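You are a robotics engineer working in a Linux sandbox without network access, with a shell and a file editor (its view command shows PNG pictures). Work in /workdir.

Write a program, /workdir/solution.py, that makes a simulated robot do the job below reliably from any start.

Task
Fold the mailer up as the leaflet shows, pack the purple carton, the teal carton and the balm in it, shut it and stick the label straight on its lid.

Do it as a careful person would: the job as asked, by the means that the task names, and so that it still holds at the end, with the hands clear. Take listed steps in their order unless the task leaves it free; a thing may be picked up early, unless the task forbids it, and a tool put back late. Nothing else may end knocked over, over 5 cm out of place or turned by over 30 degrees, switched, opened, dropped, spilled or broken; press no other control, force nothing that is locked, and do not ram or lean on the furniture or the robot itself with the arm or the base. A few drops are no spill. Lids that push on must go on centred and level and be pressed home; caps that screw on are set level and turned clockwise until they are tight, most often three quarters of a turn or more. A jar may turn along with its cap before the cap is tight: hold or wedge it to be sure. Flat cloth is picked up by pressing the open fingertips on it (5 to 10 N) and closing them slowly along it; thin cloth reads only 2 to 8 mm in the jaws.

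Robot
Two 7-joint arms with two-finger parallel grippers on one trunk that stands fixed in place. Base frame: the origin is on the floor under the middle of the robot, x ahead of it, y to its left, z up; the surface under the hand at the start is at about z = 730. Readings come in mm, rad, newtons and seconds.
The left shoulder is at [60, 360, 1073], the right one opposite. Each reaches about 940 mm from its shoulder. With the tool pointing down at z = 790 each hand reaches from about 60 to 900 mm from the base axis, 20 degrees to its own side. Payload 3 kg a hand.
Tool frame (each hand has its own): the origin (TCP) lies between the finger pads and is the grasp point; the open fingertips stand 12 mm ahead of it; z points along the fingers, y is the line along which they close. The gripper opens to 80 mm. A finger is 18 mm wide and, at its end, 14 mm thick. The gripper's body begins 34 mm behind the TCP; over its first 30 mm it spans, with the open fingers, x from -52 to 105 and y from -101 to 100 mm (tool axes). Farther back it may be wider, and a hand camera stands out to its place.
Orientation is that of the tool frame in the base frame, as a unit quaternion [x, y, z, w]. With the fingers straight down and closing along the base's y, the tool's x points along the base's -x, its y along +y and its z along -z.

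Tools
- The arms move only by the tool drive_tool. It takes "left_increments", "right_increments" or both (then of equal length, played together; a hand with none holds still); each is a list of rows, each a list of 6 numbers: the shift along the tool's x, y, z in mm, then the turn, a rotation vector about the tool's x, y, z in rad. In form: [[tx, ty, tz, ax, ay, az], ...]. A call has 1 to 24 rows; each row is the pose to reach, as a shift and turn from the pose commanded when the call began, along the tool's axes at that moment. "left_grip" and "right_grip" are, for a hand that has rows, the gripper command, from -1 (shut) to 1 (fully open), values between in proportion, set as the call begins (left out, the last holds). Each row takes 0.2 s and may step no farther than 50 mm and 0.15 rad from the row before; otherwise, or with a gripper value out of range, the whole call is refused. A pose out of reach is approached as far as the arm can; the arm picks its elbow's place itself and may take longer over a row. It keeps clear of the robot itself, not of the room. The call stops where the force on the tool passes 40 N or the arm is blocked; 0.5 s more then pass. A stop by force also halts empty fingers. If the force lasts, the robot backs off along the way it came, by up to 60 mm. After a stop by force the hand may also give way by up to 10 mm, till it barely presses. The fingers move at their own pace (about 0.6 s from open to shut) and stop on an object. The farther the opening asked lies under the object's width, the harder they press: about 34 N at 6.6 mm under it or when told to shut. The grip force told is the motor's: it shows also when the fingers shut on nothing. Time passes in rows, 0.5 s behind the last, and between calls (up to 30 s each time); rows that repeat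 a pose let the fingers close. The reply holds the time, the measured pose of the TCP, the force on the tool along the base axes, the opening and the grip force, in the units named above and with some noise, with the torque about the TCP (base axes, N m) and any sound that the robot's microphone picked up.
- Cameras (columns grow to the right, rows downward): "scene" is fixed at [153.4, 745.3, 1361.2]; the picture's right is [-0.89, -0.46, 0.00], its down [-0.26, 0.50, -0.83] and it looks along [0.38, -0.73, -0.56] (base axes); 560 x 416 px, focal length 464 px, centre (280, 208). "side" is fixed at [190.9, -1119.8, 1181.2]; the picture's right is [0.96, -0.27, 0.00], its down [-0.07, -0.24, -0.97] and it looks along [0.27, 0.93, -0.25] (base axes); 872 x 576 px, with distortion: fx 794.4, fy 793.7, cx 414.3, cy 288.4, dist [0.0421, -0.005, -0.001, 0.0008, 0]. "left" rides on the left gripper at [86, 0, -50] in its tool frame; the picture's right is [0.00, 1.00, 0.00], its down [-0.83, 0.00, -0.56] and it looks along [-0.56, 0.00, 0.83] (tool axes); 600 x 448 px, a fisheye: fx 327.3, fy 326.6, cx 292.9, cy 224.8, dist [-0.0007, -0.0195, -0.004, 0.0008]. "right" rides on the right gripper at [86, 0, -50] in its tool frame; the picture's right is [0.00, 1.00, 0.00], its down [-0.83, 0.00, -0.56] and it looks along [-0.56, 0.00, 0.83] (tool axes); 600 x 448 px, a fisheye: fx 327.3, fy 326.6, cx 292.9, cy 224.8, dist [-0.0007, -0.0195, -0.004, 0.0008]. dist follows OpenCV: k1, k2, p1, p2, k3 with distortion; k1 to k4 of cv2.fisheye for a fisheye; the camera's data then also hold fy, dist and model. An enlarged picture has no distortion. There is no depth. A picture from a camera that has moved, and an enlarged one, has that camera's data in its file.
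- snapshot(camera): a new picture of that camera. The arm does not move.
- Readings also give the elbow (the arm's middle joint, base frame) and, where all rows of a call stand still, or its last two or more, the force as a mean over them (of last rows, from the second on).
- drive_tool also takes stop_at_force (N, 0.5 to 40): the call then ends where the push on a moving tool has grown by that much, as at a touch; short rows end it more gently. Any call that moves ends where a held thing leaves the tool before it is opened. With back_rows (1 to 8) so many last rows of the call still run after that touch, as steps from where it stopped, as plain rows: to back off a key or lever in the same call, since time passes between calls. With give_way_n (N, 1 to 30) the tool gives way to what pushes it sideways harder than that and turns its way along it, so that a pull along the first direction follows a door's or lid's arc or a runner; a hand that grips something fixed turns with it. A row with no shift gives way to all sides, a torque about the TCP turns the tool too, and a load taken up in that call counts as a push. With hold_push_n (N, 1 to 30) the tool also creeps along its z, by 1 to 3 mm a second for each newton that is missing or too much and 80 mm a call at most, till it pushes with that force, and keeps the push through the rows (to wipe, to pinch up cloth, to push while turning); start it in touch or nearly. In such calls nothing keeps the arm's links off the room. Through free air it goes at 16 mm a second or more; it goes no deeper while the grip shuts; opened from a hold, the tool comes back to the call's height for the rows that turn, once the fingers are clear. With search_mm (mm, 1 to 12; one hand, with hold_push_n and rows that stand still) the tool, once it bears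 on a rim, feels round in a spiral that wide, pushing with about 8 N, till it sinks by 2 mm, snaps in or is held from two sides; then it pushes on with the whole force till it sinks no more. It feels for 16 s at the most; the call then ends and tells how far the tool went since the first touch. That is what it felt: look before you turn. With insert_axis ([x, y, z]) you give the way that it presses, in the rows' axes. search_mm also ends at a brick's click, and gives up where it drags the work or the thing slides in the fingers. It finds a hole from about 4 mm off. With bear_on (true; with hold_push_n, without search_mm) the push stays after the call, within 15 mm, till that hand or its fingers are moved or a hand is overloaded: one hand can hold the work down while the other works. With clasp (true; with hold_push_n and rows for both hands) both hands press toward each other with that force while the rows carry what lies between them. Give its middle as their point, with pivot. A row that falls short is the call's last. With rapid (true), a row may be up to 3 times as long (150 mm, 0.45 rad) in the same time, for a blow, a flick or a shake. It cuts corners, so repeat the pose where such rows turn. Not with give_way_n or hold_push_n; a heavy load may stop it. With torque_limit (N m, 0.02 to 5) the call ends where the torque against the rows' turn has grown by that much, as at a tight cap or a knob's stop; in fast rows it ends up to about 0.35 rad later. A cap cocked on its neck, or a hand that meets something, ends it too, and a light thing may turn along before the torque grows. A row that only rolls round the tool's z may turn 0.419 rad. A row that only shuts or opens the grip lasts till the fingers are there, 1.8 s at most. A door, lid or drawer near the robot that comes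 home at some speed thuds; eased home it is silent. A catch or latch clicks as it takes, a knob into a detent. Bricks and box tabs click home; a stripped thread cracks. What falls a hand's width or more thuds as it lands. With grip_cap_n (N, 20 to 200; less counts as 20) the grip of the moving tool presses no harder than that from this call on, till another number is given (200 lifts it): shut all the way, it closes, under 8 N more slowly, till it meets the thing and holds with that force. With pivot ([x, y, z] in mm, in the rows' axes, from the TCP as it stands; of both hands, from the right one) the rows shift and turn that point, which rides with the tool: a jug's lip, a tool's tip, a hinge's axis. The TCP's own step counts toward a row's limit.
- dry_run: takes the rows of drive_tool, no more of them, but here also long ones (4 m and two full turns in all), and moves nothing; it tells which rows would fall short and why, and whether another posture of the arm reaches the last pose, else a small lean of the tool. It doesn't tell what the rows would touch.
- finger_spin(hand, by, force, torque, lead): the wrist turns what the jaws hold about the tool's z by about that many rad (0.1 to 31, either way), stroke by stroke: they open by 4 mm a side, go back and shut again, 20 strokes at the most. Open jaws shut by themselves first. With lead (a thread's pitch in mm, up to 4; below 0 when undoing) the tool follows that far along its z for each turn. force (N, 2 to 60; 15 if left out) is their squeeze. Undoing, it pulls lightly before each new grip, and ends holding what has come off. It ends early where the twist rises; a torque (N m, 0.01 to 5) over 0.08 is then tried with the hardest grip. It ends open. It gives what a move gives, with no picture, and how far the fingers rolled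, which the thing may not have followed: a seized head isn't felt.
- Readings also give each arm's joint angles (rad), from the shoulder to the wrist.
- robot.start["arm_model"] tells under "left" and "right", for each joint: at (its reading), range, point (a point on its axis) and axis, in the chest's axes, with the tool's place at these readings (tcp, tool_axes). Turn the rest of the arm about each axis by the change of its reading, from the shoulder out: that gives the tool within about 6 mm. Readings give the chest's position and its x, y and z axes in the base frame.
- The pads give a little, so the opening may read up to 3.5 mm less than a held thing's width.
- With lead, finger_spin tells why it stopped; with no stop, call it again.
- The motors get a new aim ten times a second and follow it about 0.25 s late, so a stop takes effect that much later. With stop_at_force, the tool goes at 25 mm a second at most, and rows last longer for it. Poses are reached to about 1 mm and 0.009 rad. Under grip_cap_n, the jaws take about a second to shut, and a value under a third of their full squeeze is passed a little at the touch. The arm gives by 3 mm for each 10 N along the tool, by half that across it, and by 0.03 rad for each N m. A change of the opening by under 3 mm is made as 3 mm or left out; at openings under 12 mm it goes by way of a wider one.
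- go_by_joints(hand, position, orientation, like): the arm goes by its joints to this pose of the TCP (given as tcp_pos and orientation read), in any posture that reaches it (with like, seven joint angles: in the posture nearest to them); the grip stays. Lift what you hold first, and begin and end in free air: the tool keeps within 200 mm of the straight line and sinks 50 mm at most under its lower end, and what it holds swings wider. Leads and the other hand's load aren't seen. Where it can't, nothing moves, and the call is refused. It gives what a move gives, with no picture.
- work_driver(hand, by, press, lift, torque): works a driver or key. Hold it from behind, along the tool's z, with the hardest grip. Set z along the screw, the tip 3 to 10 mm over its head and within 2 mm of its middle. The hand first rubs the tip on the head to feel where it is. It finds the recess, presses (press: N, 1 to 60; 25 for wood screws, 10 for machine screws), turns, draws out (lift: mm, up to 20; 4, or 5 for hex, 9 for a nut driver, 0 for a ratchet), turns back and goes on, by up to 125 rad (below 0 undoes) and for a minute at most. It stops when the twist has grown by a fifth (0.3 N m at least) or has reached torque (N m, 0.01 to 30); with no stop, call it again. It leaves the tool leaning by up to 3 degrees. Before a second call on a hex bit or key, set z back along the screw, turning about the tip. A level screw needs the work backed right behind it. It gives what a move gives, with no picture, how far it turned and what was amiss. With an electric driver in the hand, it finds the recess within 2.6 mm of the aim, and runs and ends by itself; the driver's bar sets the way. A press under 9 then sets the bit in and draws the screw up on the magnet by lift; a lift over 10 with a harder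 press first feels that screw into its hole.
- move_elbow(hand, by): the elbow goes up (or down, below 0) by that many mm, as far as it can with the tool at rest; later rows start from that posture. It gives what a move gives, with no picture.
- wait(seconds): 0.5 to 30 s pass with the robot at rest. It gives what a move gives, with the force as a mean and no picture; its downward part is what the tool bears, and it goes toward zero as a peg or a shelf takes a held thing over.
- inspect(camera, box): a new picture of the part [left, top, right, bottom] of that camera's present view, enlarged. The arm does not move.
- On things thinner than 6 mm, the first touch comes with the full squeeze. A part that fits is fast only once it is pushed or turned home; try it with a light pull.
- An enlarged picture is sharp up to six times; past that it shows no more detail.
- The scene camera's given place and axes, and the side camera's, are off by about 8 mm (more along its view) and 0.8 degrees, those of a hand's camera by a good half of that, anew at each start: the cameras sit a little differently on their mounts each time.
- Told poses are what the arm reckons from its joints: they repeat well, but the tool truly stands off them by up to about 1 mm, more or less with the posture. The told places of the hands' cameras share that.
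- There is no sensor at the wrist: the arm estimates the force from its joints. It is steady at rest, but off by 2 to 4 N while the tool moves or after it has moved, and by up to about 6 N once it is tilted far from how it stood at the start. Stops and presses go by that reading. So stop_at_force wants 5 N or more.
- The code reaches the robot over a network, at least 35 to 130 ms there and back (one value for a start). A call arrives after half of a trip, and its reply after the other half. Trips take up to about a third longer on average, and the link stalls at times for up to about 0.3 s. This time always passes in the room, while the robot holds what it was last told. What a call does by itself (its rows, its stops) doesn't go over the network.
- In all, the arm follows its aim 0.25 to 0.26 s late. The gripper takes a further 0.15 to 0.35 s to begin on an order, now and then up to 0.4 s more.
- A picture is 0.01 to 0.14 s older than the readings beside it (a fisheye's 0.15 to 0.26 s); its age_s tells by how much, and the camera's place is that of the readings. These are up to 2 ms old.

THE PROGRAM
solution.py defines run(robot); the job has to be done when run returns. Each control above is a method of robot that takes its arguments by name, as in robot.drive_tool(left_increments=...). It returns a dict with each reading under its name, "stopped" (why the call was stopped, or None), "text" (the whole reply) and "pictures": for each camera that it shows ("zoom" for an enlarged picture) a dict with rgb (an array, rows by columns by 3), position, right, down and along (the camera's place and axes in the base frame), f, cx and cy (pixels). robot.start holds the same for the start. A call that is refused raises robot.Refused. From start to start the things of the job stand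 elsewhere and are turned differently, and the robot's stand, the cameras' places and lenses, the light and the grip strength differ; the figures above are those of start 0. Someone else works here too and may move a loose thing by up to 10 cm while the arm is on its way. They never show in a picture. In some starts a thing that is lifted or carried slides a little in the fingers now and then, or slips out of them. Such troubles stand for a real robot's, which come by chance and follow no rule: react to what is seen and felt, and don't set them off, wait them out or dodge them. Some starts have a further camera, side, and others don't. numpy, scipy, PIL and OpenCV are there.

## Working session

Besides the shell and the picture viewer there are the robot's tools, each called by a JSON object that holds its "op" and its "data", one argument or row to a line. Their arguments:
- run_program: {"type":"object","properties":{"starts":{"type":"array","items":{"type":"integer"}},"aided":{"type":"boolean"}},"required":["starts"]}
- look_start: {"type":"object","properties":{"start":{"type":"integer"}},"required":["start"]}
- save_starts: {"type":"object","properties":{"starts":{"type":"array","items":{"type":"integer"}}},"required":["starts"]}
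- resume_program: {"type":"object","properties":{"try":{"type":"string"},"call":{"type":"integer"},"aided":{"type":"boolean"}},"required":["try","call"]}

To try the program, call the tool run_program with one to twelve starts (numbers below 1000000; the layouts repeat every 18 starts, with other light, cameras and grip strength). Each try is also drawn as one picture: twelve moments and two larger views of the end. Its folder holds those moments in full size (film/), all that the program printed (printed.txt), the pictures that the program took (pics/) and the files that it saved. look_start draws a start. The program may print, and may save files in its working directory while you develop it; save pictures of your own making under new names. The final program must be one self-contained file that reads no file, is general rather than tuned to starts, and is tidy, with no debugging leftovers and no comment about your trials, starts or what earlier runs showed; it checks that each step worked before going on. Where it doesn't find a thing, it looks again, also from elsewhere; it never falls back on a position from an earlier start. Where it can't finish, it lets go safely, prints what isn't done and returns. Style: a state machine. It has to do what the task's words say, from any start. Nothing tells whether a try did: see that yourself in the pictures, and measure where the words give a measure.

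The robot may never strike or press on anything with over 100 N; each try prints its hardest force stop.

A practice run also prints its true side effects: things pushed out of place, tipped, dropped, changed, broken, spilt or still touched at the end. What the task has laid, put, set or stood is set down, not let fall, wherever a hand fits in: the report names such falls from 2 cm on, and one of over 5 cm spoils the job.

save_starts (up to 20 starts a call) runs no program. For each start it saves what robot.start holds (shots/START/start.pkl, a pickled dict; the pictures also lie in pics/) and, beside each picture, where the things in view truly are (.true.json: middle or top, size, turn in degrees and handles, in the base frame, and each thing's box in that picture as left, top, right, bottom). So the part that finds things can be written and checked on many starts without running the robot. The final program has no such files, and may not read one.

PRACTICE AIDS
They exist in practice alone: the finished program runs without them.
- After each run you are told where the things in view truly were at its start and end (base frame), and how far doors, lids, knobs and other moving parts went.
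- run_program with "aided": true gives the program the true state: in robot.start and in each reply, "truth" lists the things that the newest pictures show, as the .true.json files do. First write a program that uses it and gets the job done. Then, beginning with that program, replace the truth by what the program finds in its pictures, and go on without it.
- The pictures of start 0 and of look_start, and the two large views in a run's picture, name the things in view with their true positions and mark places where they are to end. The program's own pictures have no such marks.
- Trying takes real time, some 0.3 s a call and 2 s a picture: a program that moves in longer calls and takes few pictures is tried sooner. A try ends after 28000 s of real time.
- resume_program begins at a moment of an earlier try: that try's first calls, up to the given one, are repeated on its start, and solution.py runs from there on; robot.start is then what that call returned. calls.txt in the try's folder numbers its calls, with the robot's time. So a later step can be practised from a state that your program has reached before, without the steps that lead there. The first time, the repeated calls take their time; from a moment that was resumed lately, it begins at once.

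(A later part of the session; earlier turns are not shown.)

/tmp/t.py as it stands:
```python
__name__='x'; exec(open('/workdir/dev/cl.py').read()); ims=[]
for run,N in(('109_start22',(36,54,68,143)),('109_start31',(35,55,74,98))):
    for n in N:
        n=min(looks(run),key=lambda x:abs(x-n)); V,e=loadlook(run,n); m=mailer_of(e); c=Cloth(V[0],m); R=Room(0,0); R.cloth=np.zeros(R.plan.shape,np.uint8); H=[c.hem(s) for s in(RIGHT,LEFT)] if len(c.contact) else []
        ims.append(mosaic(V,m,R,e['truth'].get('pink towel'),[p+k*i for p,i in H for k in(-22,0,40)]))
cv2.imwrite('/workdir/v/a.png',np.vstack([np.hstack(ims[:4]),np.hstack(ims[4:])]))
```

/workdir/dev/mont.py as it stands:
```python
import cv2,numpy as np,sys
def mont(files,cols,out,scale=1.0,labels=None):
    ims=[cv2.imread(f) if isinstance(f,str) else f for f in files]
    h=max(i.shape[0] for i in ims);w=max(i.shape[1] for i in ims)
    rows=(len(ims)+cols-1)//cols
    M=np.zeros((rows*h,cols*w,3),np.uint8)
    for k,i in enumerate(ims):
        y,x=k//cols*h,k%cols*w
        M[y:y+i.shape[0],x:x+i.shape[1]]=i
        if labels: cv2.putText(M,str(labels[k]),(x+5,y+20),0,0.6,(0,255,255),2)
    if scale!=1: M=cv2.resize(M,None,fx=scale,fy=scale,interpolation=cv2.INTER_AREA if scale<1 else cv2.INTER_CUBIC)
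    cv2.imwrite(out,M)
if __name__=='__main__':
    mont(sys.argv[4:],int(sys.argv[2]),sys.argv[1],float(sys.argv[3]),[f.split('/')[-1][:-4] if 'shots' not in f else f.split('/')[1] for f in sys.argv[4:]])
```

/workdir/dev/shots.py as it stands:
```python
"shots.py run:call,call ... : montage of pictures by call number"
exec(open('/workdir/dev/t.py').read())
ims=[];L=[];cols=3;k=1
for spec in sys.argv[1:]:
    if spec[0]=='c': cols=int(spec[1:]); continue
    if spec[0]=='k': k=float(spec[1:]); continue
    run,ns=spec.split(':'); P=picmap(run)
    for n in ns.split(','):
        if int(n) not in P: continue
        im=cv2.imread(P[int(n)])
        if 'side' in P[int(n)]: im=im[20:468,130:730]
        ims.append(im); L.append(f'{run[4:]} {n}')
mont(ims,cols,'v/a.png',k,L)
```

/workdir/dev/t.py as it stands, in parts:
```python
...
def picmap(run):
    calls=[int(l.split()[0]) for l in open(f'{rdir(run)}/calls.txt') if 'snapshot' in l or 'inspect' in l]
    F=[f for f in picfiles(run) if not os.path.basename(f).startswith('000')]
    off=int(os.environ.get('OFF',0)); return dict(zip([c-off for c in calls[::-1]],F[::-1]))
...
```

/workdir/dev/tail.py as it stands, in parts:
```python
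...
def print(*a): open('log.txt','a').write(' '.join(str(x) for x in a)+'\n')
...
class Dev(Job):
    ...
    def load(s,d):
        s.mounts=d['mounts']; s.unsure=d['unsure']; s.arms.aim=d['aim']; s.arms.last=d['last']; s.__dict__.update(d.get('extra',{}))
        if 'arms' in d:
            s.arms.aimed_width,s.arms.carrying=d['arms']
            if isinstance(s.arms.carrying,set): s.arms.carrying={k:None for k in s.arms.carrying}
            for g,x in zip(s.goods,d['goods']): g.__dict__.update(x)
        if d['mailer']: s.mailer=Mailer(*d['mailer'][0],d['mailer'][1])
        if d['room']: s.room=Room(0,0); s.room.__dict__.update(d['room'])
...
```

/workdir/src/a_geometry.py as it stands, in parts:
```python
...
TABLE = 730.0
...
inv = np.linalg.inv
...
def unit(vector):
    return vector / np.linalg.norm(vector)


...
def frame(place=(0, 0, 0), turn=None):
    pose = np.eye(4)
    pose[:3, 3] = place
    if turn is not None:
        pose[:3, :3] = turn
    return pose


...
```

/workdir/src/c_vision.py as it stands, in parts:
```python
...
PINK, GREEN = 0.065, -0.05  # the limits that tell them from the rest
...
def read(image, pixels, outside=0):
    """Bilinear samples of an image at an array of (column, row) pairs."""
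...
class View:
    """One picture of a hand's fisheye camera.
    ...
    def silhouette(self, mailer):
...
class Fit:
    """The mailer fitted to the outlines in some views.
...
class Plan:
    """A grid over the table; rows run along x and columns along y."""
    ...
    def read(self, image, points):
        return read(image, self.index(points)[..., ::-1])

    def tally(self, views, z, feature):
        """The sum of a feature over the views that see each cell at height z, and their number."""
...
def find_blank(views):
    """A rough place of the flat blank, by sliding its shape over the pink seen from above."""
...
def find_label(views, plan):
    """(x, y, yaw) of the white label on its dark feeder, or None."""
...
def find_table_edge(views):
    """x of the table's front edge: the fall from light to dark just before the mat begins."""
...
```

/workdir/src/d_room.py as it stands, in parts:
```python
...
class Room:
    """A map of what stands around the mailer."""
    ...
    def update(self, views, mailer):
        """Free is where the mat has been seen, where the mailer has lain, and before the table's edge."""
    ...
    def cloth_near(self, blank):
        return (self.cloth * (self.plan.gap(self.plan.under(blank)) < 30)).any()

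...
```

```bash
cd /workdir && python dev/shots.py 134_start283:3,11,15,19,28,32,47,62,74 c3 k0.8
```

```text
(no output)
```

View /workdir/v/a.png

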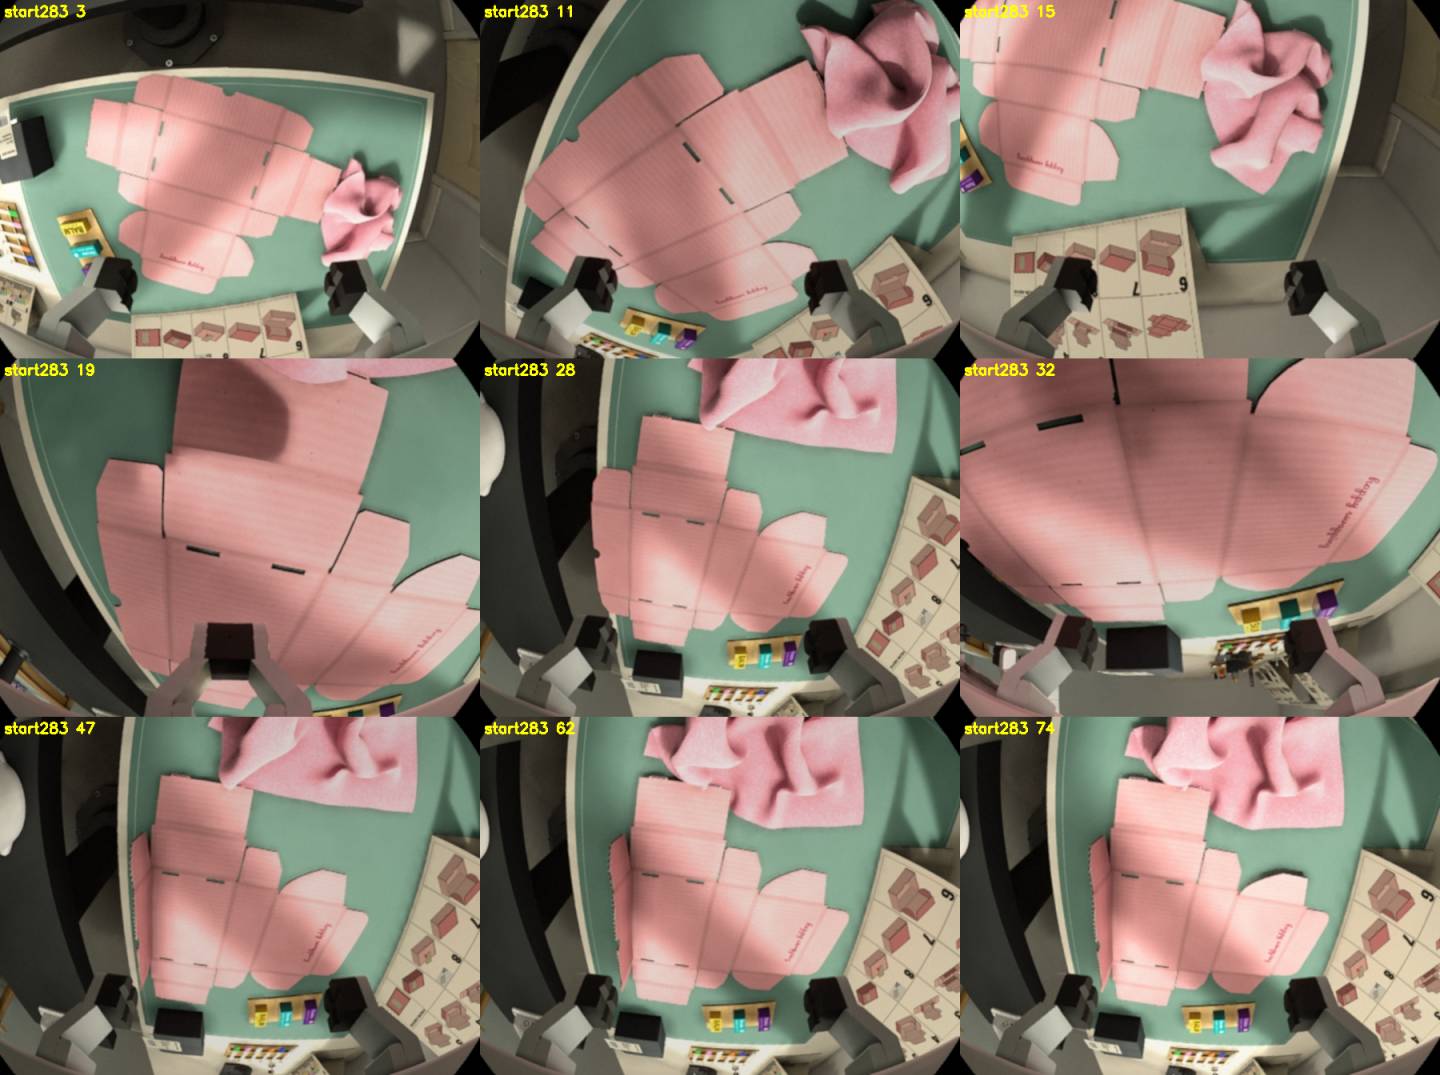

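```bash
cd /workdir && sed -n 1,300p src/c_vision.py; cat runs/134_start283/pics/003_left.json
```

```text
# ------------------------------------------------------------------------------------- seeing

BOARD, MAT = 0.165, -0.135  # their chroma, (R - G) / (R + G), in white light
PINK, GREEN = 0.065, -0.05  # the limits that tell them from the rest
TRAY, PILE = 6.0, 31.0  # heights of the tray that the goods stand on, and of the goods on it
LABEL, LABEL_HEIGHT = (90.0, 60.0), 75.0
FREE_END = 36.0  # so much of the label stands out over the feeder's edge
ON_FEEDER, ON_LID = 0.4, 0.125  # the least steps of colour at the label's edges
FEEDER = rectangle(-50, 100, -62, 62)  # in the label's frame, whose x runs from the free end inward
CAMERA_AND_WRIST = [(-52, 105, -22, 22, -85, -42), (-50, 50, -50, 50, -290, -100)]


def hand_boxes(width):
    """Boxes (x0, x1, y0, y1, z0, z1) in the tool frame that make up a hand."""
    boxes = [(-21, 21, -98, 98, -46, -34), (-31, 31, -102, 102, -100, -46)]
    for s in (1, -1):
        for half, thick, z0, z1 in ((9, FINGER, -5.5, 12), (10.5, 18, -14, -5.5), (10.5, 25, -34, -14)):
            boxes.append((-half, half, *sorted((s * width / 2, s * (width / 2 + thick))), z0, z1))
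    return boxes


def box_edges(box, n=6):
    corners = np.array([(x, y, z) for x in box[:2] for y in box[2:4] for z in box[4:]], float)
    return np.vstack([np.linspace(corners[i], corners[i | bit], n)
                      for i in range(8) for bit in (1, 2, 4) if not i & bit])


def read(image, pixels, outside=0):
    """Bilinear samples of an image at an array of (column, row) pairs."""
    flat = pixels.reshape(-1, 2).astype(np.float32)
    rows = max(1, -(-len(flat) // 4096))
    grid = np.resize(flat, (rows, -(-len(flat) // rows) or 1, 2))
    values = cv2.remap(image, grid, None, cv2.INTER_LINEAR, borderValue=outside)
    return values.reshape(-1, *image.shape[2:])[:len(flat)].reshape(pixels.shape[:-1] + image.shape[2:])


def chroma_of(rgb):
    return (rgb[..., 0] - rgb[..., 1]) / (rgb[..., 0] + rgb[..., 1] + 20)


def red_gain(rgb):
    """The factor on red that takes the colour cast out of a picture of the blank on the mat."""
    chroma, casts = chroma_of(rgb[::3, ::3]), np.arange(-0.12, 0.12, 0.004)
    board, mat = (np.exp(-((chroma.reshape(-1, 1) - casts - usual) / 0.02) ** 2).sum(0) for usual in (BOARD, MAT))
    return math.exp(-2.2 * casts[(board * mat).argmax()])


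class View:
    """One picture of a hand's fisheye camera.

    `mounts` holds each camera's offset on its hand and `gains` its white balance, which its first picture sets.
    """

    def __init__(self, picture, side, hands, mounts, gains):
        self.side, self.mounts = side, mounts
        self.told = frame(picture["position"], np.column_stack([picture[k] for k in ("right", "down", "along")]))
        self.scale = np.array([picture["f"], picture.get("fy", picture["f"])])
        self.centre, self.lens = np.array([picture["cx"], picture["cy"]]), np.array(picture["dist"], float)
        self.rgb = cv2.GaussianBlur(np.asarray(picture["rgb"], np.float32), (0, 0), 0.6)
        if side not in gains:
            gains[side] = red_gain(self.rgb)
        self.rgb[..., 0] *= np.interp(self.rgb[..., 0], [240, 254], [gains[side], max(gains[side], 1.04)])
        self.redness, self.chroma = self.rgb[..., 0] - self.rgb[..., 1], chroma_of(self.rgb)
        self.clear = self.unhidden(hands)
        mat = self.rgb[(self.chroma < GREEN) & (self.clear > 0)]
        self.tone = np.log((self.rgb + 5) / (np.median(mat if len(mat) > 500 else self.rgb[self.clear > 0], 0) + 5))

    @property
    def camera(self):
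        offset = self.mounts[self.side]
        return self.told @ frame(offset[:3], cv2.Rodrigues(np.radians(offset[3:]))[0])

    def project(self, points):
        local = moved(inv(self.camera), points)
        radius = np.hypot(local[..., 0], local[..., 1]) + 1e-9
        angle = np.minimum(np.arctan2(radius, local[..., 2]), 1.45)
        bent = angle * np.polyval([*self.lens[::-1], 1], angle ** 2)
        return local[..., :2] * (bent / radius)[..., None] * self.scale + self.centre

    def unhidden(self, hands):
        """1 where the picture shows the room, 0 on the hands and outside the lens's circle."""
        rows, columns = np.indices(self.chroma.shape)
        clear = (np.hypot(columns - self.centre[0], rows - self.centre[1]) < self.scale[0] * 0.98).astype(np.float32)
        for side, (pose, width) in hands.items():
            for box in hand_boxes(width) + (CAMERA_AND_WRIST if side != self.side else []):
                clear *= 1 - self.hull(moved(pose, box_edges(box)))
        return cv2.erode(clear, np.ones((13, 13), np.uint8), borderValue=0)

    def hull(self, points):
        """1 where the picture shows the body that some points span."""
        mask, points = np.zeros(self.chroma.shape, np.float32), points[moved(inv(self.camera), points)[:, 2] > 15]
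        if len(points) > 2:
            cv2.fillConvexPoly(mask, cv2.convexHull(self.project(points).astype(np.int32)), 1)
        return mask

    def sees(self, pixels):
        return read(self.clear, pixels) > 0.99

    def draped(self, pose, width):
        """Whether something pink covers a fingertip of the camera's own hand."""
        tips = [[(9, s * (width / 2 + y), z) for y in (3, 7, 11) for z in (-4, 2, 8)] for s in (1, -1)]
        return np.median(read(self.chroma, self.project(moved(pose, tips))), 1).max() > 2 * PINK

    def silhouette(self, mailer):
        mask = np.zeros(self.chroma.shape, np.uint8)
        for name, pose in mailer.frames().items():
            corners = np.array(PANELS[name].outline, float)
            ring = np.linspace(corners, np.roll(corners, -1, 0), 8, endpoint=False, axis=1).reshape(-1, 2)
            for z in (0, CARD):
                pixels = self.project(moved(pose, at_height(ring, z)))
                cv2.fillPoly(mask, [np.round(pixels * 8).astype(np.int32)], 1, shift=3)
        return mask.astype(np.float32)

    def gradient(self, points, normals):
        """How many pixels each point's image moves along its normal for a mm along x, y and z."""
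        here = self.project(points)
        return np.stack([((self.project(points + 0.1 * axis) - here) * normals).sum(1) / 0.1 for axis in np.eye(3)], 1)

    def image_normals(self, points, outward, tangents):
        pixels = self.project(points)
        along = self.project(points + tangents) - pixels
        normals = along[:, ::-1] * (1, -1) / (np.linalg.norm(along, axis=1, keepdims=True) + 1e-9)
        return pixels, normals * np.sign(((self.project(points + outward) - pixels) * normals).sum(1))[:, None]


def steepest_fall(image, pixels, normals, reach, allowed=None):
    """Offset along each normal at which an image falls most steeply, and that fall per pixel."""
    steps = np.arange(-reach - 1, reach + 1.25, 0.5)
    profile = read(image, pixels[:, None] + steps[:, None] * normals[:, None])
    fall = profile[:, :-2] - profile[:, 2:]
    inner = fall[:, 1:-1]
    peaks = (inner >= fall[:, :-2]) & (inner >= fall[:, 2:])
    steps = steps[2:-2]
    if allowed:
        peaks &= allowed(pixels[:, None] + steps[:, None] * normals[:, None], normals[:, None])
    best = (inner * peaks * (1 - 0.3 * np.abs(steps) / reach)).argmax(1)
    rows = np.arange(len(best))
    a, b, c = (fall[rows, best + k] for k in range(3))
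    return steps[best] + np.clip(0.25 * (a - c) / np.minimum(a - 2 * b + c, -1e-6), -0.25, 0.25), b * peaks[rows, best]


def open_rim(view, mailer):
    """The points of the mailer's rim that stand against the room: panels, places, image normals."""
    eye, frames = view.camera[:3, 3], mailer.frames()
    names, points, outward, tangents = [], [], [], []
    for name, panel in PANELS.items():
        pose = frames[name]
        near_face = CARD if (eye - pose[:3, 3]) @ pose[:3, 2] > CARD / 2 else 0.0
        names += [name] * len(panel.rim)
        points.append(moved(pose, at_height(panel.rim, near_face)))
        outward.append(panel.outward @ pose[:3, :2].T)
        tangents.append(np.cross(outward[-1], pose[:3, 2]))
    points = np.vstack(points)
    pixels, normals = view.image_normals(points, np.vstack(outward), np.vstack(tangents))
    mask = view.silhouette(mailer)
    outside = np.maximum(read(mask, pixels + 4 * normals), read(mask, pixels + 7 * normals))
    index = np.flatnonzero(view.sees(pixels) & (read(mask, pixels - 3 * normals) > 0.9) & (outside < 0.1))
    return [names[i] for i in index], points[index], normals[index]


def rim_matches(view, mailer, reach):
    """The open rim, how far from each point the picture has the board's edge, and whether it has one."""
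    names, points, normals = open_rim(view, mailer)

    def board_against_room(at, normal):
        inner, outer = read(view.chroma, at - 3 * normal), read(view.chroma, at + 4 * normal)
        return (inner > PINK) & (outer < np.minimum(PINK, inner - 0.08)) & view.sees(at)

    offset, fall = steepest_fall(view.redness, view.project(points), normals, reach, board_against_room)
    return names, points, normals, offset, fall > 2


class Fit:
    """The mailer fitted to the outlines in some views.

    `slack` gives, for each crease that is fitted too, how far off its guess may be. With
    `calibrate` the cameras' places on their hands are fitted along with it.
    """

    def __init__(self, views, guess, slack=None, calibrate=False, reaches=(14, 10, 7, 5, 3, 3, 2)):
        self.mailer, self.views, slack = guess.copy(), views, slack or {}
        creases, sides = list(slack), [LEFT, RIGHT] * calibrate
        spread = np.array([15, 15, 6, *slack.values()] + [4, 4, 4, 0.5, 0.5, 0.5] * len(sides), float)
        drift = np.concatenate([np.zeros(3 + len(creases)), *(views[0].mounts[s] for s in sides)])
        for reach in reaches:
            rows, offsets = self.linearise(reach, creases, sides)
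            change = np.zeros(len(spread))
            for scale in (reach, reach / 2, reach / 3, reach / 4):
                weights = 0.3 / (1 + ((offsets - rows @ change) / max(scale, 0.7)) ** 2) ** 2 / max(1, reach / 3) ** 2
                normal = rows.T @ (rows * weights[:, None]) + np.diag(spread ** -2)
                change = np.linalg.solve(normal, rows.T @ (weights * offsets) - drift / spread ** 2)
            drift += change
            self.mailer.place += change[:3]
            for name, delta in zip(creases, change[3:]):
                self.mailer.angles[name] += delta
            for s, delta in zip(sides, change[3 + len(creases):].reshape(-1, 6)):
                views[0].mounts[s] += delta
        deviation = np.sqrt(np.diag(inv(normal)))
        self.doubt = max(deviation[0], deviation[1], 2 * deviation[2])
        self.count()

    def linearise(self, reach, creases, sides):
        frames, rows, offsets = self.mailer.frames(), [], []
        for view in self.views:
            names, points, normals, offset, found = rim_matches(view, self.mailer, reach)
            pull = view.gradient(points, normals)

            def turning(axis, centre):
                return np.radians((np.cross(axis, points - centre) * pull).sum(1))

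            columns = [pull[:, 0], pull[:, 1], turning((0, 0, 1), frames["base"][:3, 3])]
            for crease in creases:
                carried = {name for name in PANELS if crease in lineage(name)}
                axis, hinge = frames[crease][:3, :3] @ PANELS[crease].axis, moved(frames[crease], PANELS[crease].hinge)
                columns.append(turning(axis, hinge) * [name in carried for name in names])
            camera = view.camera
            for s in sides:
                own = float(s == view.side)
                columns += [-own * pull @ axis for axis in camera[:3, :3].T]
                columns += [-own * turning(axis, camera[:3, 3]) for axis in camera[:3, :3].T]
            rows.append(np.column_stack(columns)[found])
            offsets.append(offset[found])
        return np.vstack(rows), np.concatenate(offsets)

    def count(self):
        """For each panel, how many rim points should show and how many do."""
        self.expected, self.matched = dict.fromkeys(PANELS, 0), dict.fromkeys(PANELS, 0)
        for view in self.views:
            names, _, _, _, found = rim_matches(view, self.mailer, 2)
            for name, hit in zip(names, found):
                self.expected[name] += 1
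                self.matched[name] += int(hit)
        self.share = sum(self.matched.values()) / max(1, sum(self.expected.values()))


def best_folds(views, mailer, choices, cloth):
    """Takes from each list of possible crease angles the one whose shape best covers the pink beside the cloth."""
    pinks = [np.where(view.chroma > PINK, 1 - view.hull(cloth), -1) * view.clear for view in views]

    def cover(angles):
        surprise = sum(abs(angle - mailer.angles[name]) for name, angle in angles.items())
        shape = mailer.copy(angles=angles)
        return sum((view.silhouette(shape) * pink).sum() for view, pink in zip(views, pinks)) - 2 * surprise

    for choice in choices:
        mailer = mailer.copy(angles=max(choice, key=cover))
    return mailer


def search_mailer(views, mailer, span=132, turn=40):
    """A rough new place for a mailer that has been moved."""
    shifts = np.array([(x, y, 0) for x in range(-span, span + 1, 11) for y in range(-span, span + 1, 11)])
    best = (-np.inf,)
    for yaw in range(-turn, turn + 1, 5):
        turned, scores = mailer.copy(mailer.place + (0, 0, yaw)), 0
        for view in views:
            _, points, normals = open_rim(view, turned)
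            pull = view.gradient(points, normals)[::2]
            outward = 9 * pull / np.linalg.norm(pull, axis=1, keepdims=True)
            pink = np.where(view.chroma > PINK, 1, -1).astype(np.float32) * view.clear
            inner, outer = (read(pink, view.project(points[::2] + k * outward + shifts[:, None])) for k in (-1, 1))
            scores = scores + (inner - outer).sum(1) / max(1, len(pull))
        best = max(best, (scores.max(), *(turned.place + shifts[scores.argmax()])))
    return mailer.copy(best[1:])


class Plan:
    """A grid over the table; rows run along x and columns along y."""

    def __init__(self, x0, x1, y0, y1, cell):
        self.origin, self.cell = np.array([x0, y0], float), cell
        self.points = np.stack(np.meshgrid(np.arange(x0, x1, cell), np.arange(y0, y1, cell), indexing="ij"), -1)
        self.shape = self.points.shape[:2]

    def index(self, points):
        return (np.asarray(points)[..., :2] - self.origin) / self.cell

    def level(self, z):
        return np.dstack([self.points, np.full(self.shape, z)])

    def paint(self, polygons):
        mask = np.zeros(self.shape, np.uint8)
        for polygon in polygons:
            cv2.fillPoly(mask, [np.round(self.index(polygon)[:, ::-1] * 8).astype(np.int32)], 1, shift=3)
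        return mask

    def under(self, mailer):
        frames = mailer.frames()
        return self.paint([moved(frames[name], at_height(panel.outline, 0)) for name, panel in PANELS.items()])

    def gap(self, mask):
        """How far each cell is from a mask."""
        return cv2.distanceTransform(1 - mask, cv2.DIST_L2, 5) * self.cell

    def read(self, image, points):
        return read(image, self.index(points)[..., ::-1])

    def tally(self, views, z, feature):
        """The sum of a feature over the views that see each cell at height z, and their number."""
{"position": [329.6, 275.3, 1159.6], "right": [-0.0018, 1.0, -0.0018], "down": [0.9388, 0.0023, 0.3444], "along": [0.3444, -0.0011, -0.9388], "f": 327.3, "cx": 292.9, "cy": 224.8, "fy": 326.6, "dist": [-0.0007, -0.0195, -0.004, 0.0008], "model": "fisheye", "age_s": 0.22}
```

```bash
cd /workdir && sed -n 300,477p src/c_vision.py; cat >> dev/t.py <<'EOF'

_CAM=frame([86,0,-50],np.column_stack([(0,1,0),unit(np.array([-0.83,0,-0.56])),unit(np.array([-0.56,0,0.83]))]))
def rawpic(run,n):
    f=picmap(run)[n]; j=json.load(open(f[:-3]+'json')); j['rgb']=np.array(Image.open(f).convert('RGB')); j['side']=1 if 'left' in f else -1
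    j['tool']=frame(j['position'],np.column_stack([j[k] for k in('right','down','along')]))@inv(_CAM); return j
def rawviews(run,ns,mounts,gains,widths={1:80,-1:80}):
    J=[rawpic(run,n) for n in ns]; hands={j['side']:(j['tool'],widths[j['side']]) for j in J}
    return [View(j,j['side'],hands,mounts,gains) for j in J]
def rawsurvey(run):
    mounts={1:np.zeros(6),-1:np.zeros(6)}; gains={}; N=sorted(picmap(run))[:8]
    V=sum((rawviews(run,N[i:i+2],mounts,gains) for i in (0,2,4,6)),[])
    m=Fit(V[:4],find_blank(V[:4]),calibrate=True).mailer
    fit=Fit(V,m,calibrate=True,reaches=(10,7,5,3,3,2,2)); edge=find_table_edge(V); label=find_label(V,Plan(edge,900,-500,700,4))
    R=Room(edge,label); R.update(V,fit.mailer)
    return V,fit,R
EOF
cat > dev/c283.py <<'EOF'
exec(open('/workdir/dev/t.py').read())
ims=[];L=[]
for run in sys.argv[1:]:
    V,fit,R=rawsurvey(run)
    print(run,fit.mailer.place,fit.share,R.edge,R.cloth.sum()*25,R.cloth_near(fit.mailer))
    plan=R.plan
    pink,seen=plan.tally(V,TABLE,lambda view:view.chroma>2*PINK)
    ch,_=plan.tally(V,TABLE,lambda view:view.chroma)
    im=np.dstack([R.cloth*255,R.mat*120+R.lain*60,R.pink*255]).astype(np.uint8)
    ims+=[cv2.resize(im,None,fx=2,fy=2,interpolation=0),cv2.resize(cv2.applyColorMap(np.clip(ch/np.maximum(seen,1)*1000,0,255).astype(np.uint8),cv2.COLORMAP_JET),None,fx=2,fy=2,interpolation=0)];L+=[run,'']
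mont(ims,2,'v/a.png',1,L)
EOF
python dev/c283.py 134_start283 127_start265
```

```text
        """The sum of a feature over the views that see each cell at height z, and their number."""
        total, seen = np.zeros(self.shape, np.float32), np.zeros(self.shape, np.float32)
        for view in views:
            pixels = view.project(self.level(z))
            visible = view.sees(pixels)
            total += read(feature(view).astype(np.float32), pixels) * visible
            seen += visible
        return total, seen

    def from_above(self, views, z, feature):
        total, seen = self.tally(views, z, feature)
        return total / np.maximum(seen, 1)

    def stamp(self, polygons, yaw):
        """Polygons turned by yaw, as a kernel with their origin in its middle."""
        reach = self.cell * (max(np.linalg.norm(p, axis=1).max() for p in polygons) // self.cell + 2)
        around = Plan(-reach, reach + 1, -reach, reach + 1, self.cell)
        return around.paint([np.array(p) @ spin((0, 0, 1), yaw)[:2, :2].T for p in polygons]).astype(np.float32)

    @staticmethod
    def sweep(image, kernel, outside=0):
        """The sum of an image under a kernel, for the kernel's middle on each cell."""
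        return cv2.filter2D(image - outside, -1, kernel, borderType=cv2.BORDER_CONSTANT) + outside * kernel.sum()

    def best_place(self, image, parts, score, yaws):
        """Score and (x, y, yaw) of the best place for a pattern; `score` gets each part's mean."""
        best = (-np.inf,)
        for yaw in yaws:
            kernels = [self.stamp(part, yaw) for part in parts]
            scores = score(*(self.sweep(image, k / k.sum()) for k in kernels))
            cell = np.unravel_index(scores.argmax(), self.shape)
            best = max(best, (scores[cell], *self.points[cell], yaw))
        return best[0], np.array(best[1:], float)


def find_blank(views):
    """A rough place of the flat blank, by sliding its shape over the pink seen from above."""
    plan = Plan(100, 1000, -400, 750, 5)
    pink = plan.from_above(views, TABLE + CARD, lambda view: np.where(view.chroma > PINK, 1, -1))
    shape = [panel.outline for panel in PANELS.values()]
    wider = [np.array(p) + 20 * heading(a) for p in shape for a in range(0, 360, 45)]
    _, place = plan.best_place(pink, [shape, wider], lambda card, both: card - 0.66 * both, range(-180, 180, 4))
    return Mailer(*place)


def fit_rectangle(views, guess, size, z, reach=6, turns=np.arange(-6, 6.5, 1.0), overhang=0.0):
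    """Fits a level rectangle, or a block with that top, to colour edges; its first `overhang` mm are left out.

    Gives (x, y, yaw) and the mean step of colour at the edges.
    """
    place, cell = np.array(guess, float), 0.5
    shifts = np.arange(-reach, reach + cell, cell)
    best = (-np.inf, place)
    for yaw in place[2] + turns:
        pose, total, shift = on_table(*place[:2], yaw, z), 0.0, np.zeros(3)
        for axis in (0, 1):
            steps, along = [], 0.45 * size[1 - axis]
            for sign, view in product((1,) if overhang and not axis else (1, -1), views):
                faces_camera = sign * (inv(pose) @ view.camera)[axis, 3] > size[axis] / 2 + 15
                for depth in (0, *size[2:] * bool(faces_camera)):
                    points = np.full((2, len(shifts), 24, 3), -float(depth))
                    points[..., axis] = (sign * size[axis] / 2 + shifts + [[-1.2], [1.2]])[..., None]
                    points[..., 1 - axis] = np.linspace(overhang * axis - along, along, 24)
                    pixels = view.project(moved(pose, points))
                    if view.sees(pixels).mean() > 0.9:
                        before, after = read(view.tone, pixels)
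                        quarters = (before - after).reshape(len(shifts), 4, -1, 3).mean(2)
                        step = np.linalg.norm(quarters, axis=2).min(1)
                        steps.append(np.log(np.interp(step, [0, 1.16, 3], [0.04, 1.2, 1.5])))
            scores = np.mean(steps or [-np.inf], 0) - 0.3 * (shifts / 14) ** 2
            shift[axis] = shifts[scores.argmax()]
            total += scores.max() / 2
        if total > best[0]:
            best = (total, np.array([*moved(pose, shift)[:2], yaw]))
    return best[1], math.exp(best[0])


class Good:
    """One of the things to pack: its size, its place across the box and its colour's likeness."""

    def __init__(self, name, size, berth, likeness):
        self.name, self.size, self.berth, self.likeness = name, size, berth, likeness
        self.place, self.top, self.lifted = None, None, False
        self.floors = ()  # the heights of what it may lie on
        self.offset = 0.0  # how far off its middle it is held

    def hue(self, view):
        red, green, blue = np.moveaxis(view.tone, 2, 0)
        return np.clip(self.likeness(red - green, blue - green), 0, 1)

    def outline(self, margin=0):
        u, v = np.array(self.size[:2]) / 2 + margin
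        return rectangle(-u, u, -v, v)

    def find(self, view, plan, mailer):
        """Looks for a block of its colour and size beside the mailer; tells whether there is one."""
        top, pattern = TABLE + TRAY + self.size[2], [[self.outline()], [self.outline(12)]]
        colour = plan.from_above([view], top, self.hue)
        colour *= 1 - plan.paint([moved(mailer.pose, at_height(rectangle(-70, 70, -100, 100), 0))])

        def sample(image, points):
            return read(image, view.project(moved(on_table(*self.place, top), at_height(points, 0))))

        for _ in range(3):
            _, self.place = plan.best_place(colour, pattern, np.subtract, range(-90, 90, 6))
            colour[np.linalg.norm(plan.points - self.place[:2], axis=2) < 40] = 0
            on_mat = np.mean(sample(view.chroma, along_outline(self.outline(6), 5)[0]) < GREEN) > 0.55
            self.top, self.floors = top, (0, PILE) if self.lifted else (0,) if on_mat else (TRAY,)
            self.shows(view, 14)
            if self.shows(view, 4) and sample(self.hue(view), inside_outline(self.outline(), 3)).mean() > 0.3:
                return True
        return False

    def shows(self, view, reach):
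        """Whether its edges show within reach of its place, which they correct."""
        eye, fits = view.camera[:3, 3], []
        for floor in self.floors:
            top = TABLE + floor + self.size[2]
            guess = eye[:2] + (self.place[:2] - eye[:2]) * (eye[2] - top) / (eye[2] - self.top)
            place, contrast = fit_rectangle([view], [*guess, self.place[2]], self.size, top, reach)
            fits.append((contrast * (0.85 if floor == PILE else 1), top, place))
        contrast, self.top, self.place = max(fits)
        return contrast > 0.25

    def patch_in(self, view, mailer):
        """The points (u, v) within the box at which its top shows, or None if too little of it does."""
        plan = Plan(-58, 59, -88, 89, 2)
        colour = read(self.hue(view), view.project(moved(mailer.pose, plan.level(CARD + self.size[2])))) > 0.4
        _, parts = cv2.connectedComponents(colour.astype(np.uint8), connectivity=4)
        patch = plan.points[colour & (parts == np.bincount(parts.ravel(), colour.ravel()).argmax())]
        return patch if len(patch) * plan.cell ** 2 > 0.3 * np.prod(self.size[:2]) else None


def make_goods():
    """The goods in packing order. Colours are logs of red / green and blue / green, against the mat's."""
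    return [
        Good("purple carton", (74, 27, 27), -48, lambda r, b: np.minimum(r - 0.15, 1.5 * b - 0.5 * r - 0.05) / 0.25),
        Good("teal carton", (74, 27, 27), 0, lambda r, b: np.minimum.reduce(
            [(0.2 - r) / 0.12, (b - 0.02) / 0.04, (0.3 - b) / 0.1])),
        Good("balm", (70, 26, 22), 48, lambda r, b: np.minimum((r - 0.1) / 0.15, (-b - 0.5 * r - 0.02) / 0.35)),
    ]


def find_label(views, plan):
    """(x, y, yaw) of the white label on its dark feeder, or None."""
    z = TABLE + LABEL_HEIGHT
    light = plan.from_above(views, z, lambda view: np.clip(view.tone[..., 1] - 0.1, -0.6, 0.7))
    parts = [[rectangle(-42, 42, -27, 27)], [rectangle(-5, 45, 34, 54)], [rectangle(-5, 45, -54, -34)],
             [rectangle(49, 90, -50, 50)]]
    for _ in range(4):
        _, rough = plan.best_place(light, parts, lambda paper, *dark: paper - np.maximum.reduce(dark),
                                   range(-180, 180, 6))
        place, contrast = fit_rectangle(views, rough, LABEL, z, 9, np.arange(-10, 10.5), FREE_END)
        if contrast > ON_FEEDER:
            return fit_rectangle(views, place, LABEL, z, 3, np.arange(-2, 2.1, 0.25), FREE_END)[0]
        light[np.linalg.norm(plan.points - rough[:2], axis=2) < 50] = 0
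    return None


def find_table_edge(views):
    """x of the table's front edge: the fall from light to dark just before the mat begins."""
    plan = Plan(160, 700, -100, 450, 2)
    green, _ = plan.tally(views, TABLE, lambda view: (view.chroma < GREEN) & (view.tone.mean(2) > -0.7))
    solid = cv2.erode((green > 1.5).astype(np.uint8), np.ones((9, 9), np.uint8), borderValue=0)
    columns = np.flatnonzero(solid.any(0))
    if len(columns) < 30:
        return None
    mat = np.percentile(plan.points[solid.argmax(0)[columns], 0, 0], 20) - 8
    points = np.array([(mat - 16, y, TABLE) for y in range(-100, 450, 10)])
    edges = []
    for view in views:
        if view.camera[0, 3] > mat:
            pixels, normals = view.image_normals(points, np.array([-1, 0, 0]), np.array([0, 1, 0]))
            offset, fall = steepest_fall(view.rgb.mean(2), pixels, normals, 10)
            found = (fall > 8) & view.sees(pixels) & (np.abs(read(view.chroma, pixels)) < 0.12)
            edges += list((points[:, 0] + offset / view.gradient(points, normals)[:, 0])[found])
    return float(np.median(edges)) if len(edges) > 8 else None

134_start283 [451.  231.9 -16.1] 0.7015130674002751 295.60799888919803 0 False
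127_start265 [451.8 234.2 -16.3] 0.9228142076502732 296.12988376568467 34150 True
```

View /workdir/v/a.png

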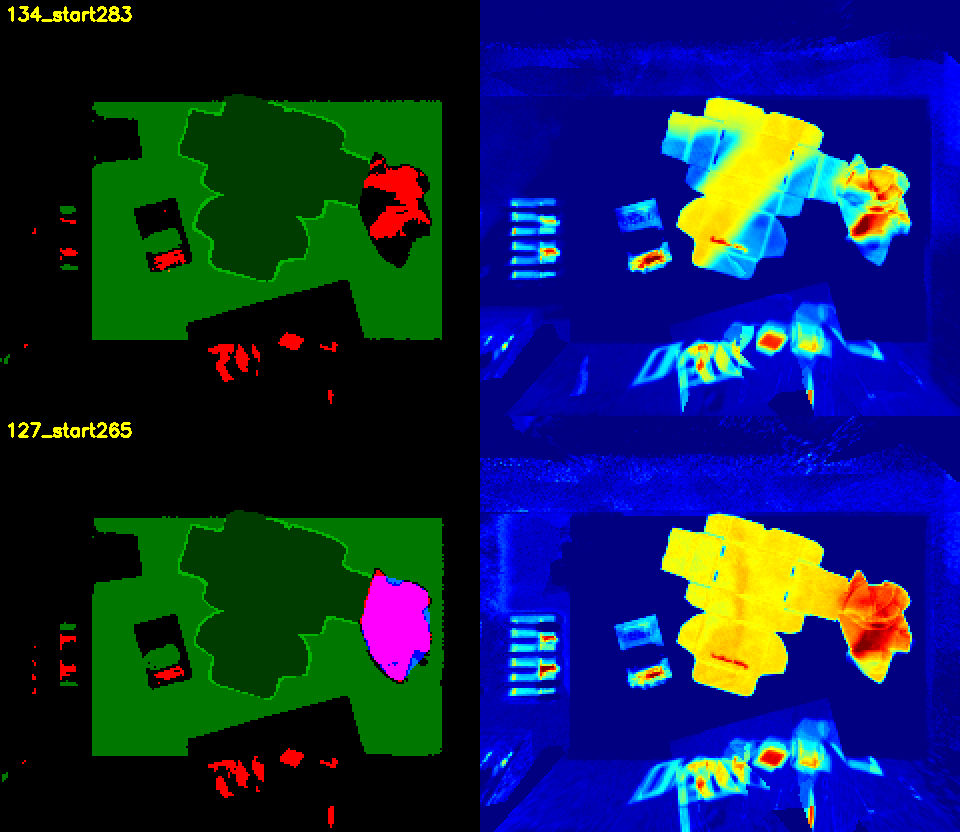

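```bash
cd /workdir && cat > dev/c_sat.py <<'EOF'
exec(open('/workdir/dev/t.py').read())
from multiprocessing import Pool
runs=sorted({os.path.basename(r) for p in ('122','127','133','134','119','120','113') for r in glob.glob(f'/workdir/runs/{p}_*')})
def work(run):
    cv2.setNumThreads(1)
    try: V,fit,R=rawsurvey(run)
    except Exception as e: return run,None
    out=[]
    N=sorted(picmap(run))[:8]
    for v,n in zip(V,N):
        raw=cv2.GaussianBlur(rawpic(run,n)['rgb'].astype(np.float32),(0,0),1.2)
        m=(cv2.erode(v.silhouette(fit.mailer),np.ones((9,9)))*v.clear)>0.5
        mat=cv2.erode(((v.chroma<GREEN)*v.clear).astype(np.uint8),np.ones((7,7)))>0
        out.append((v.side,raw[m][::23],raw[mat][::37]))
    return run,(out,fit.share,R.cloth.sum()*25,fit.mailer.place)
if __name__=='__main__':
    with Pool(os.cpu_count()) as p: D={k:v for k,v in p.map(work,runs) if v}
    pickle.dump(D,open('/workdir/data/sat.pkl','wb'))
    for k,(out,share,cl,pl) in D.items():
        b=np.vstack([o[1] for o in out]); print(k,int(k.split('start')[1])%18,round(share,2),cl,np.percentile(b[:,0],[50,95]),np.percentile(b[:,1],[50,95]))
EOF
nproc; time OMP_NUM_THREADS=1 python dev/c_sat.py
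```

```text
2
113_start101 11 0.91 29425 [187.1 228.1] [129.3 157.7]
113_start103 13 0.94 34800 [201.7 232.2] [137.  160.4]
113_start112 4 0.88 28350 [205.1 235. ] [147.  170.8]
113_start119 11 0.91 29550 [175.7 220.5] [125.9 163.6]
113_start121 13 0.93 34725 [189.6 212.2] [131.8 148.4]
113_start130 4 0.89 29975 [183.7 220.9] [130.  159.9]
113_start139 13 0.94 34725 [183.4 212.8] [117.8 142.4]
113_start157 13 0.94 31650 [207.3 254.5] [132.9 200.8]
119_start163 1 0.92 34525 [202.1 238.1] [145.2 174.2]
119_start164 2 1.0 36375 [165.7 195.8] [113.5 138.3]
119_start166 4 0.84 30050 [248.5 254.8] [179.2 195.9]
119_start169 7 0.98 37375 [153.1 188.2] [105.5 132.8]
119_start173 11 0.91 29650 [193.8 226.4] [135.8 157.8]
119_start175 13 0.93 34675 [189. 213.] [128.3 146.5]
119_start176 14 0.91 33925 [196.3 241.2] [140.7 171.6]
119_start179 17 0.97 39475 [193.5 232.8] [133.2 159. ]
120_start165 3 0.92 31050 [162.7 187.6] [116.9 137.5]
120_start167 5 0.9 34225 [202.3 233.7] [138.7 163.6]
120_start168 6 0.99 36525 [151.3 189.6] [111.7 142.4]
120_start171 9 0.94 36725 [139.1 166.3] [ 94.5 116.7]
120_start172 10 0.93 35300 [184.4 207.4] [130.5 148.7]
120_start175 13 0.92 34600 [186.4 215.1] [126.4 147.5]
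120_start191 11 0.9 29625 [244.2 254.8] [167.9 207.3]
120_start193 13 0.93 34700 [183.9 213.3] [128.9 147.8]
122_start216 0 1.0 36375 [206.2 240.3] [141.7 168.4]
122_start217 1 0.92 34150 [190.7 220.7] [131.2 153.2]
122_start218 2 0.99 36050 [232.4 254.7] [167.6 198.9]
122_start220 4 0.87 29475 [183.4 213.7] [127.4 148.9]
122_start221 5 0.9 33925 [169.8 197.4] [120.3 141. ]
122_start223 7 0.97 37375 [184.3 208.7] [134.  153.7]
122_start224 8 0.99 35550 [206.9 254.8] [143.9 208.6]
122_start228 12 0.98 36250 [171.3 228.9] [119.4 164.8]
122_start230 14 0.9 33925 [190.8 247.3] [128.4 175.3]
122_start231 15 0.99 35975 [173.5 253.4] [118.3 181.8]
122_start232 16 0.98 37250 [161.8 194.3] [127.3 154.1]
122_start233 17 0.98 38775 [188.4 219.1] [135.2 162.3]
127_start252 0 0.98 36100 [212.4 244.2] [152.1 178.2]
127_start254 2 1.0 36800 [187.7 215.2] [132.3 155.6]
127_start255 3 0.92 31050 [182.7 219.1] [134.3 159.5]
127_start256 4 0.84 29450 [218.6 254.4] [152.7 198. ]
127_start257 5 0.9 33950 [204.5 239.9] [145.3 173.5]
127_start259 7 0.97 37075 [189.9 229.6] [138.2 166.5]
127_start260 8 0.98 35500 [160.1 211.3] [115.2 155.3]
127_start263 11 0.9 29600 [204.1 241.5] [138.7 168.5]
127_start264 12 0.99 36650 [183.7 215.7] [132.3 153.7]
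127_start265 13 0.92 34150 [231.9 254.5] [157.  193.8]
127_start266 14 0.91 33750 [181.  205.4] [126.7 143.3]
127_start269 17 0.97 37675 [220.7 254.3] [156.  193.9]
133_start270 0 0.99 36050 [213.1 238.8] [146.6 163.3]
133_start271 1 0.92 33950 [164.1 197.6] [119.1 147.3]
133_start272 2 0.99 36000 [207.5 233.4] [151.1 171.1]
133_start273 3 0.91 0 [234.8 254.7] [159.9 219.9]
133_start274 4 0.88 29175 [194.8 236.1] [131.3 164.5]
133_start275 5 0.91 34050 [175.3 211.5] [117.4 143.4]
133_start276 6 0.99 36575 [236.7 254.8] [162.7 191.1]
133_start277 7 0.98 37150 [218.6 250.8] [155.9 180. ]
133_start278 8 0.99 35625 [188.7 220. ] [140.2 164. ]
133_start279 9 0.94 36100 [180.9 204.2] [130.8 153. ]
133_start280 10 0.93 35375 [189.  254.4] [133.2 188.8]
133_start281 11 0.9 29400 [186.9 247.9] [135.6 181.8]
134_start282 12 0.99 36150 [209.5 239.6] [149.9 171.3]
134_start283 13 0.7 0 [210.8 254.2] [154.6 214.4]
134_start284 14 0.91 33525 [164.5 202.6] [110.8 137.6]
134_start285 15 0.99 35750 [188.8 218.4] [124.2 146.8]
134_start286 16 0.98 36250 [168.5 198.2] [116.5 134.3]
134_start287 17 0.98 39275 [197.  226.1] [143.1 167.2]
134_start288 0 0.98 36150 [234.3 254.5] [161.3 197.8]
134_start289 1 0.92 33750 [174.7 227.8] [122.5 167.5]
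134_start290 2 0.95 29900 [239.4 254.8] [170.9 199.5]
134_start291 3 0.91 31250 [229.1 254.5] [166.6 200. ]
134_start292 4 0.9 30000 [182.1 211.6] [129.7 151.4]
134_start293 5 0.9 34150 [156. 186.] [110.3 134.7]
real	1m20.373s
user	2m33.705s
sys	0m0.877s
```

```bash
cd /workdir && cat > dev/c_sat2.py <<'EOF'
exec(open('/workdir/dev/t.py').read())
D=pickle.load(open('data/sat.pkl','rb'))
for k,(out,share,cl,pl) in D.items():
    s=''
    for side in (1,-1):
        b=np.vstack([o[1] for o in out if o[0]==side]); ok=b[:,0]<245; cl_=b[:,0]>252
        s+=f" | R/G {np.median(b[ok,0]/b[ok,1]):.2f} B/G {np.median(b[ok,2]/b[ok,1]):.2f} clip {cl_.mean():.2f} G99 {np.percentile(b[:,1],99):.0f}"
    if 'G99 2' in s: print(k,s)
EOF
python dev/c_sat2.py; python dev/shots.py 134_start283:3,4,8,16 133_start273:3,4,7,15,16 c3 k0.8
```

```text
113_start157  | R/G 1.50 B/G 1.03 clip 0.00 G99 179 | R/G 1.63 B/G 0.97 clip 0.47 G99 216
119_start166  | R/G 1.40 B/G 1.03 clip 0.43 G99 201 | R/G 1.42 B/G 1.01 clip 0.28 G99 193
120_start191  | R/G 1.48 B/G 1.01 clip 0.68 G99 218 | R/G 1.48 B/G 0.97 clip 0.09 G99 186
122_start218  | R/G 1.39 B/G 1.06 clip 0.27 G99 207 | R/G 1.40 B/G 1.04 clip 0.14 G99 201
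122_start224  | R/G 1.45 B/G 1.06 clip 0.00 G99 158 | R/G 1.46 B/G 1.08 clip 0.81 G99 219
122_start231  | R/G 1.48 B/G 1.04 clip 0.02 G99 190 | R/G 1.44 B/G 1.06 clip 0.09 G99 201
127_start252  | R/G 1.41 B/G 1.03 clip 0.05 G99 200 | R/G 1.38 B/G 1.06 clip 0.00 G99 184
127_start256  | R/G 1.38 B/G 1.08 clip 0.09 G99 214 | R/G 1.55 B/G 0.99 clip 0.19 G99 202
127_start265  | R/G 1.49 B/G 1.04 clip 0.23 G99 209 | R/G 1.49 B/G 1.03 clip 0.24 G99 194
127_start269  | R/G 1.43 B/G 1.00 clip 0.08 G99 202 | R/G 1.44 B/G 1.01 clip 0.16 G99 204
133_start273  | R/G 1.48 B/G 1.04 clip 0.36 G99 229 | R/G 1.50 B/G 1.04 clip 0.40 G99 227
133_start276  | R/G 1.45 B/G 1.01 clip 0.38 G99 204 | R/G 1.47 B/G 0.99 clip 0.11 G99 188
133_start280  | R/G 1.42 B/G 1.07 clip 0.06 G99 201 | R/G 1.47 B/G 1.06 clip 0.19 G99 193
134_start283  | R/G 1.43 B/G 0.95 clip 0.00 G99 220 | R/G 1.40 B/G 0.98 clip 0.17 G99 229
134_start288  | R/G 1.45 B/G 1.06 clip 0.08 G99 195 | R/G 1.45 B/G 1.09 clip 0.29 G99 220
134_start290  | R/G 1.46 B/G 1.05 clip 0.33 G99 210 | R/G 1.39 B/G 1.07 clip 0.10 G99 210
134_start291  | R/G 1.43 B/G 1.04 clip 0.33 G99 208 | R/G 1.37 B/G 1.05 clip 0.08 G99 195
```

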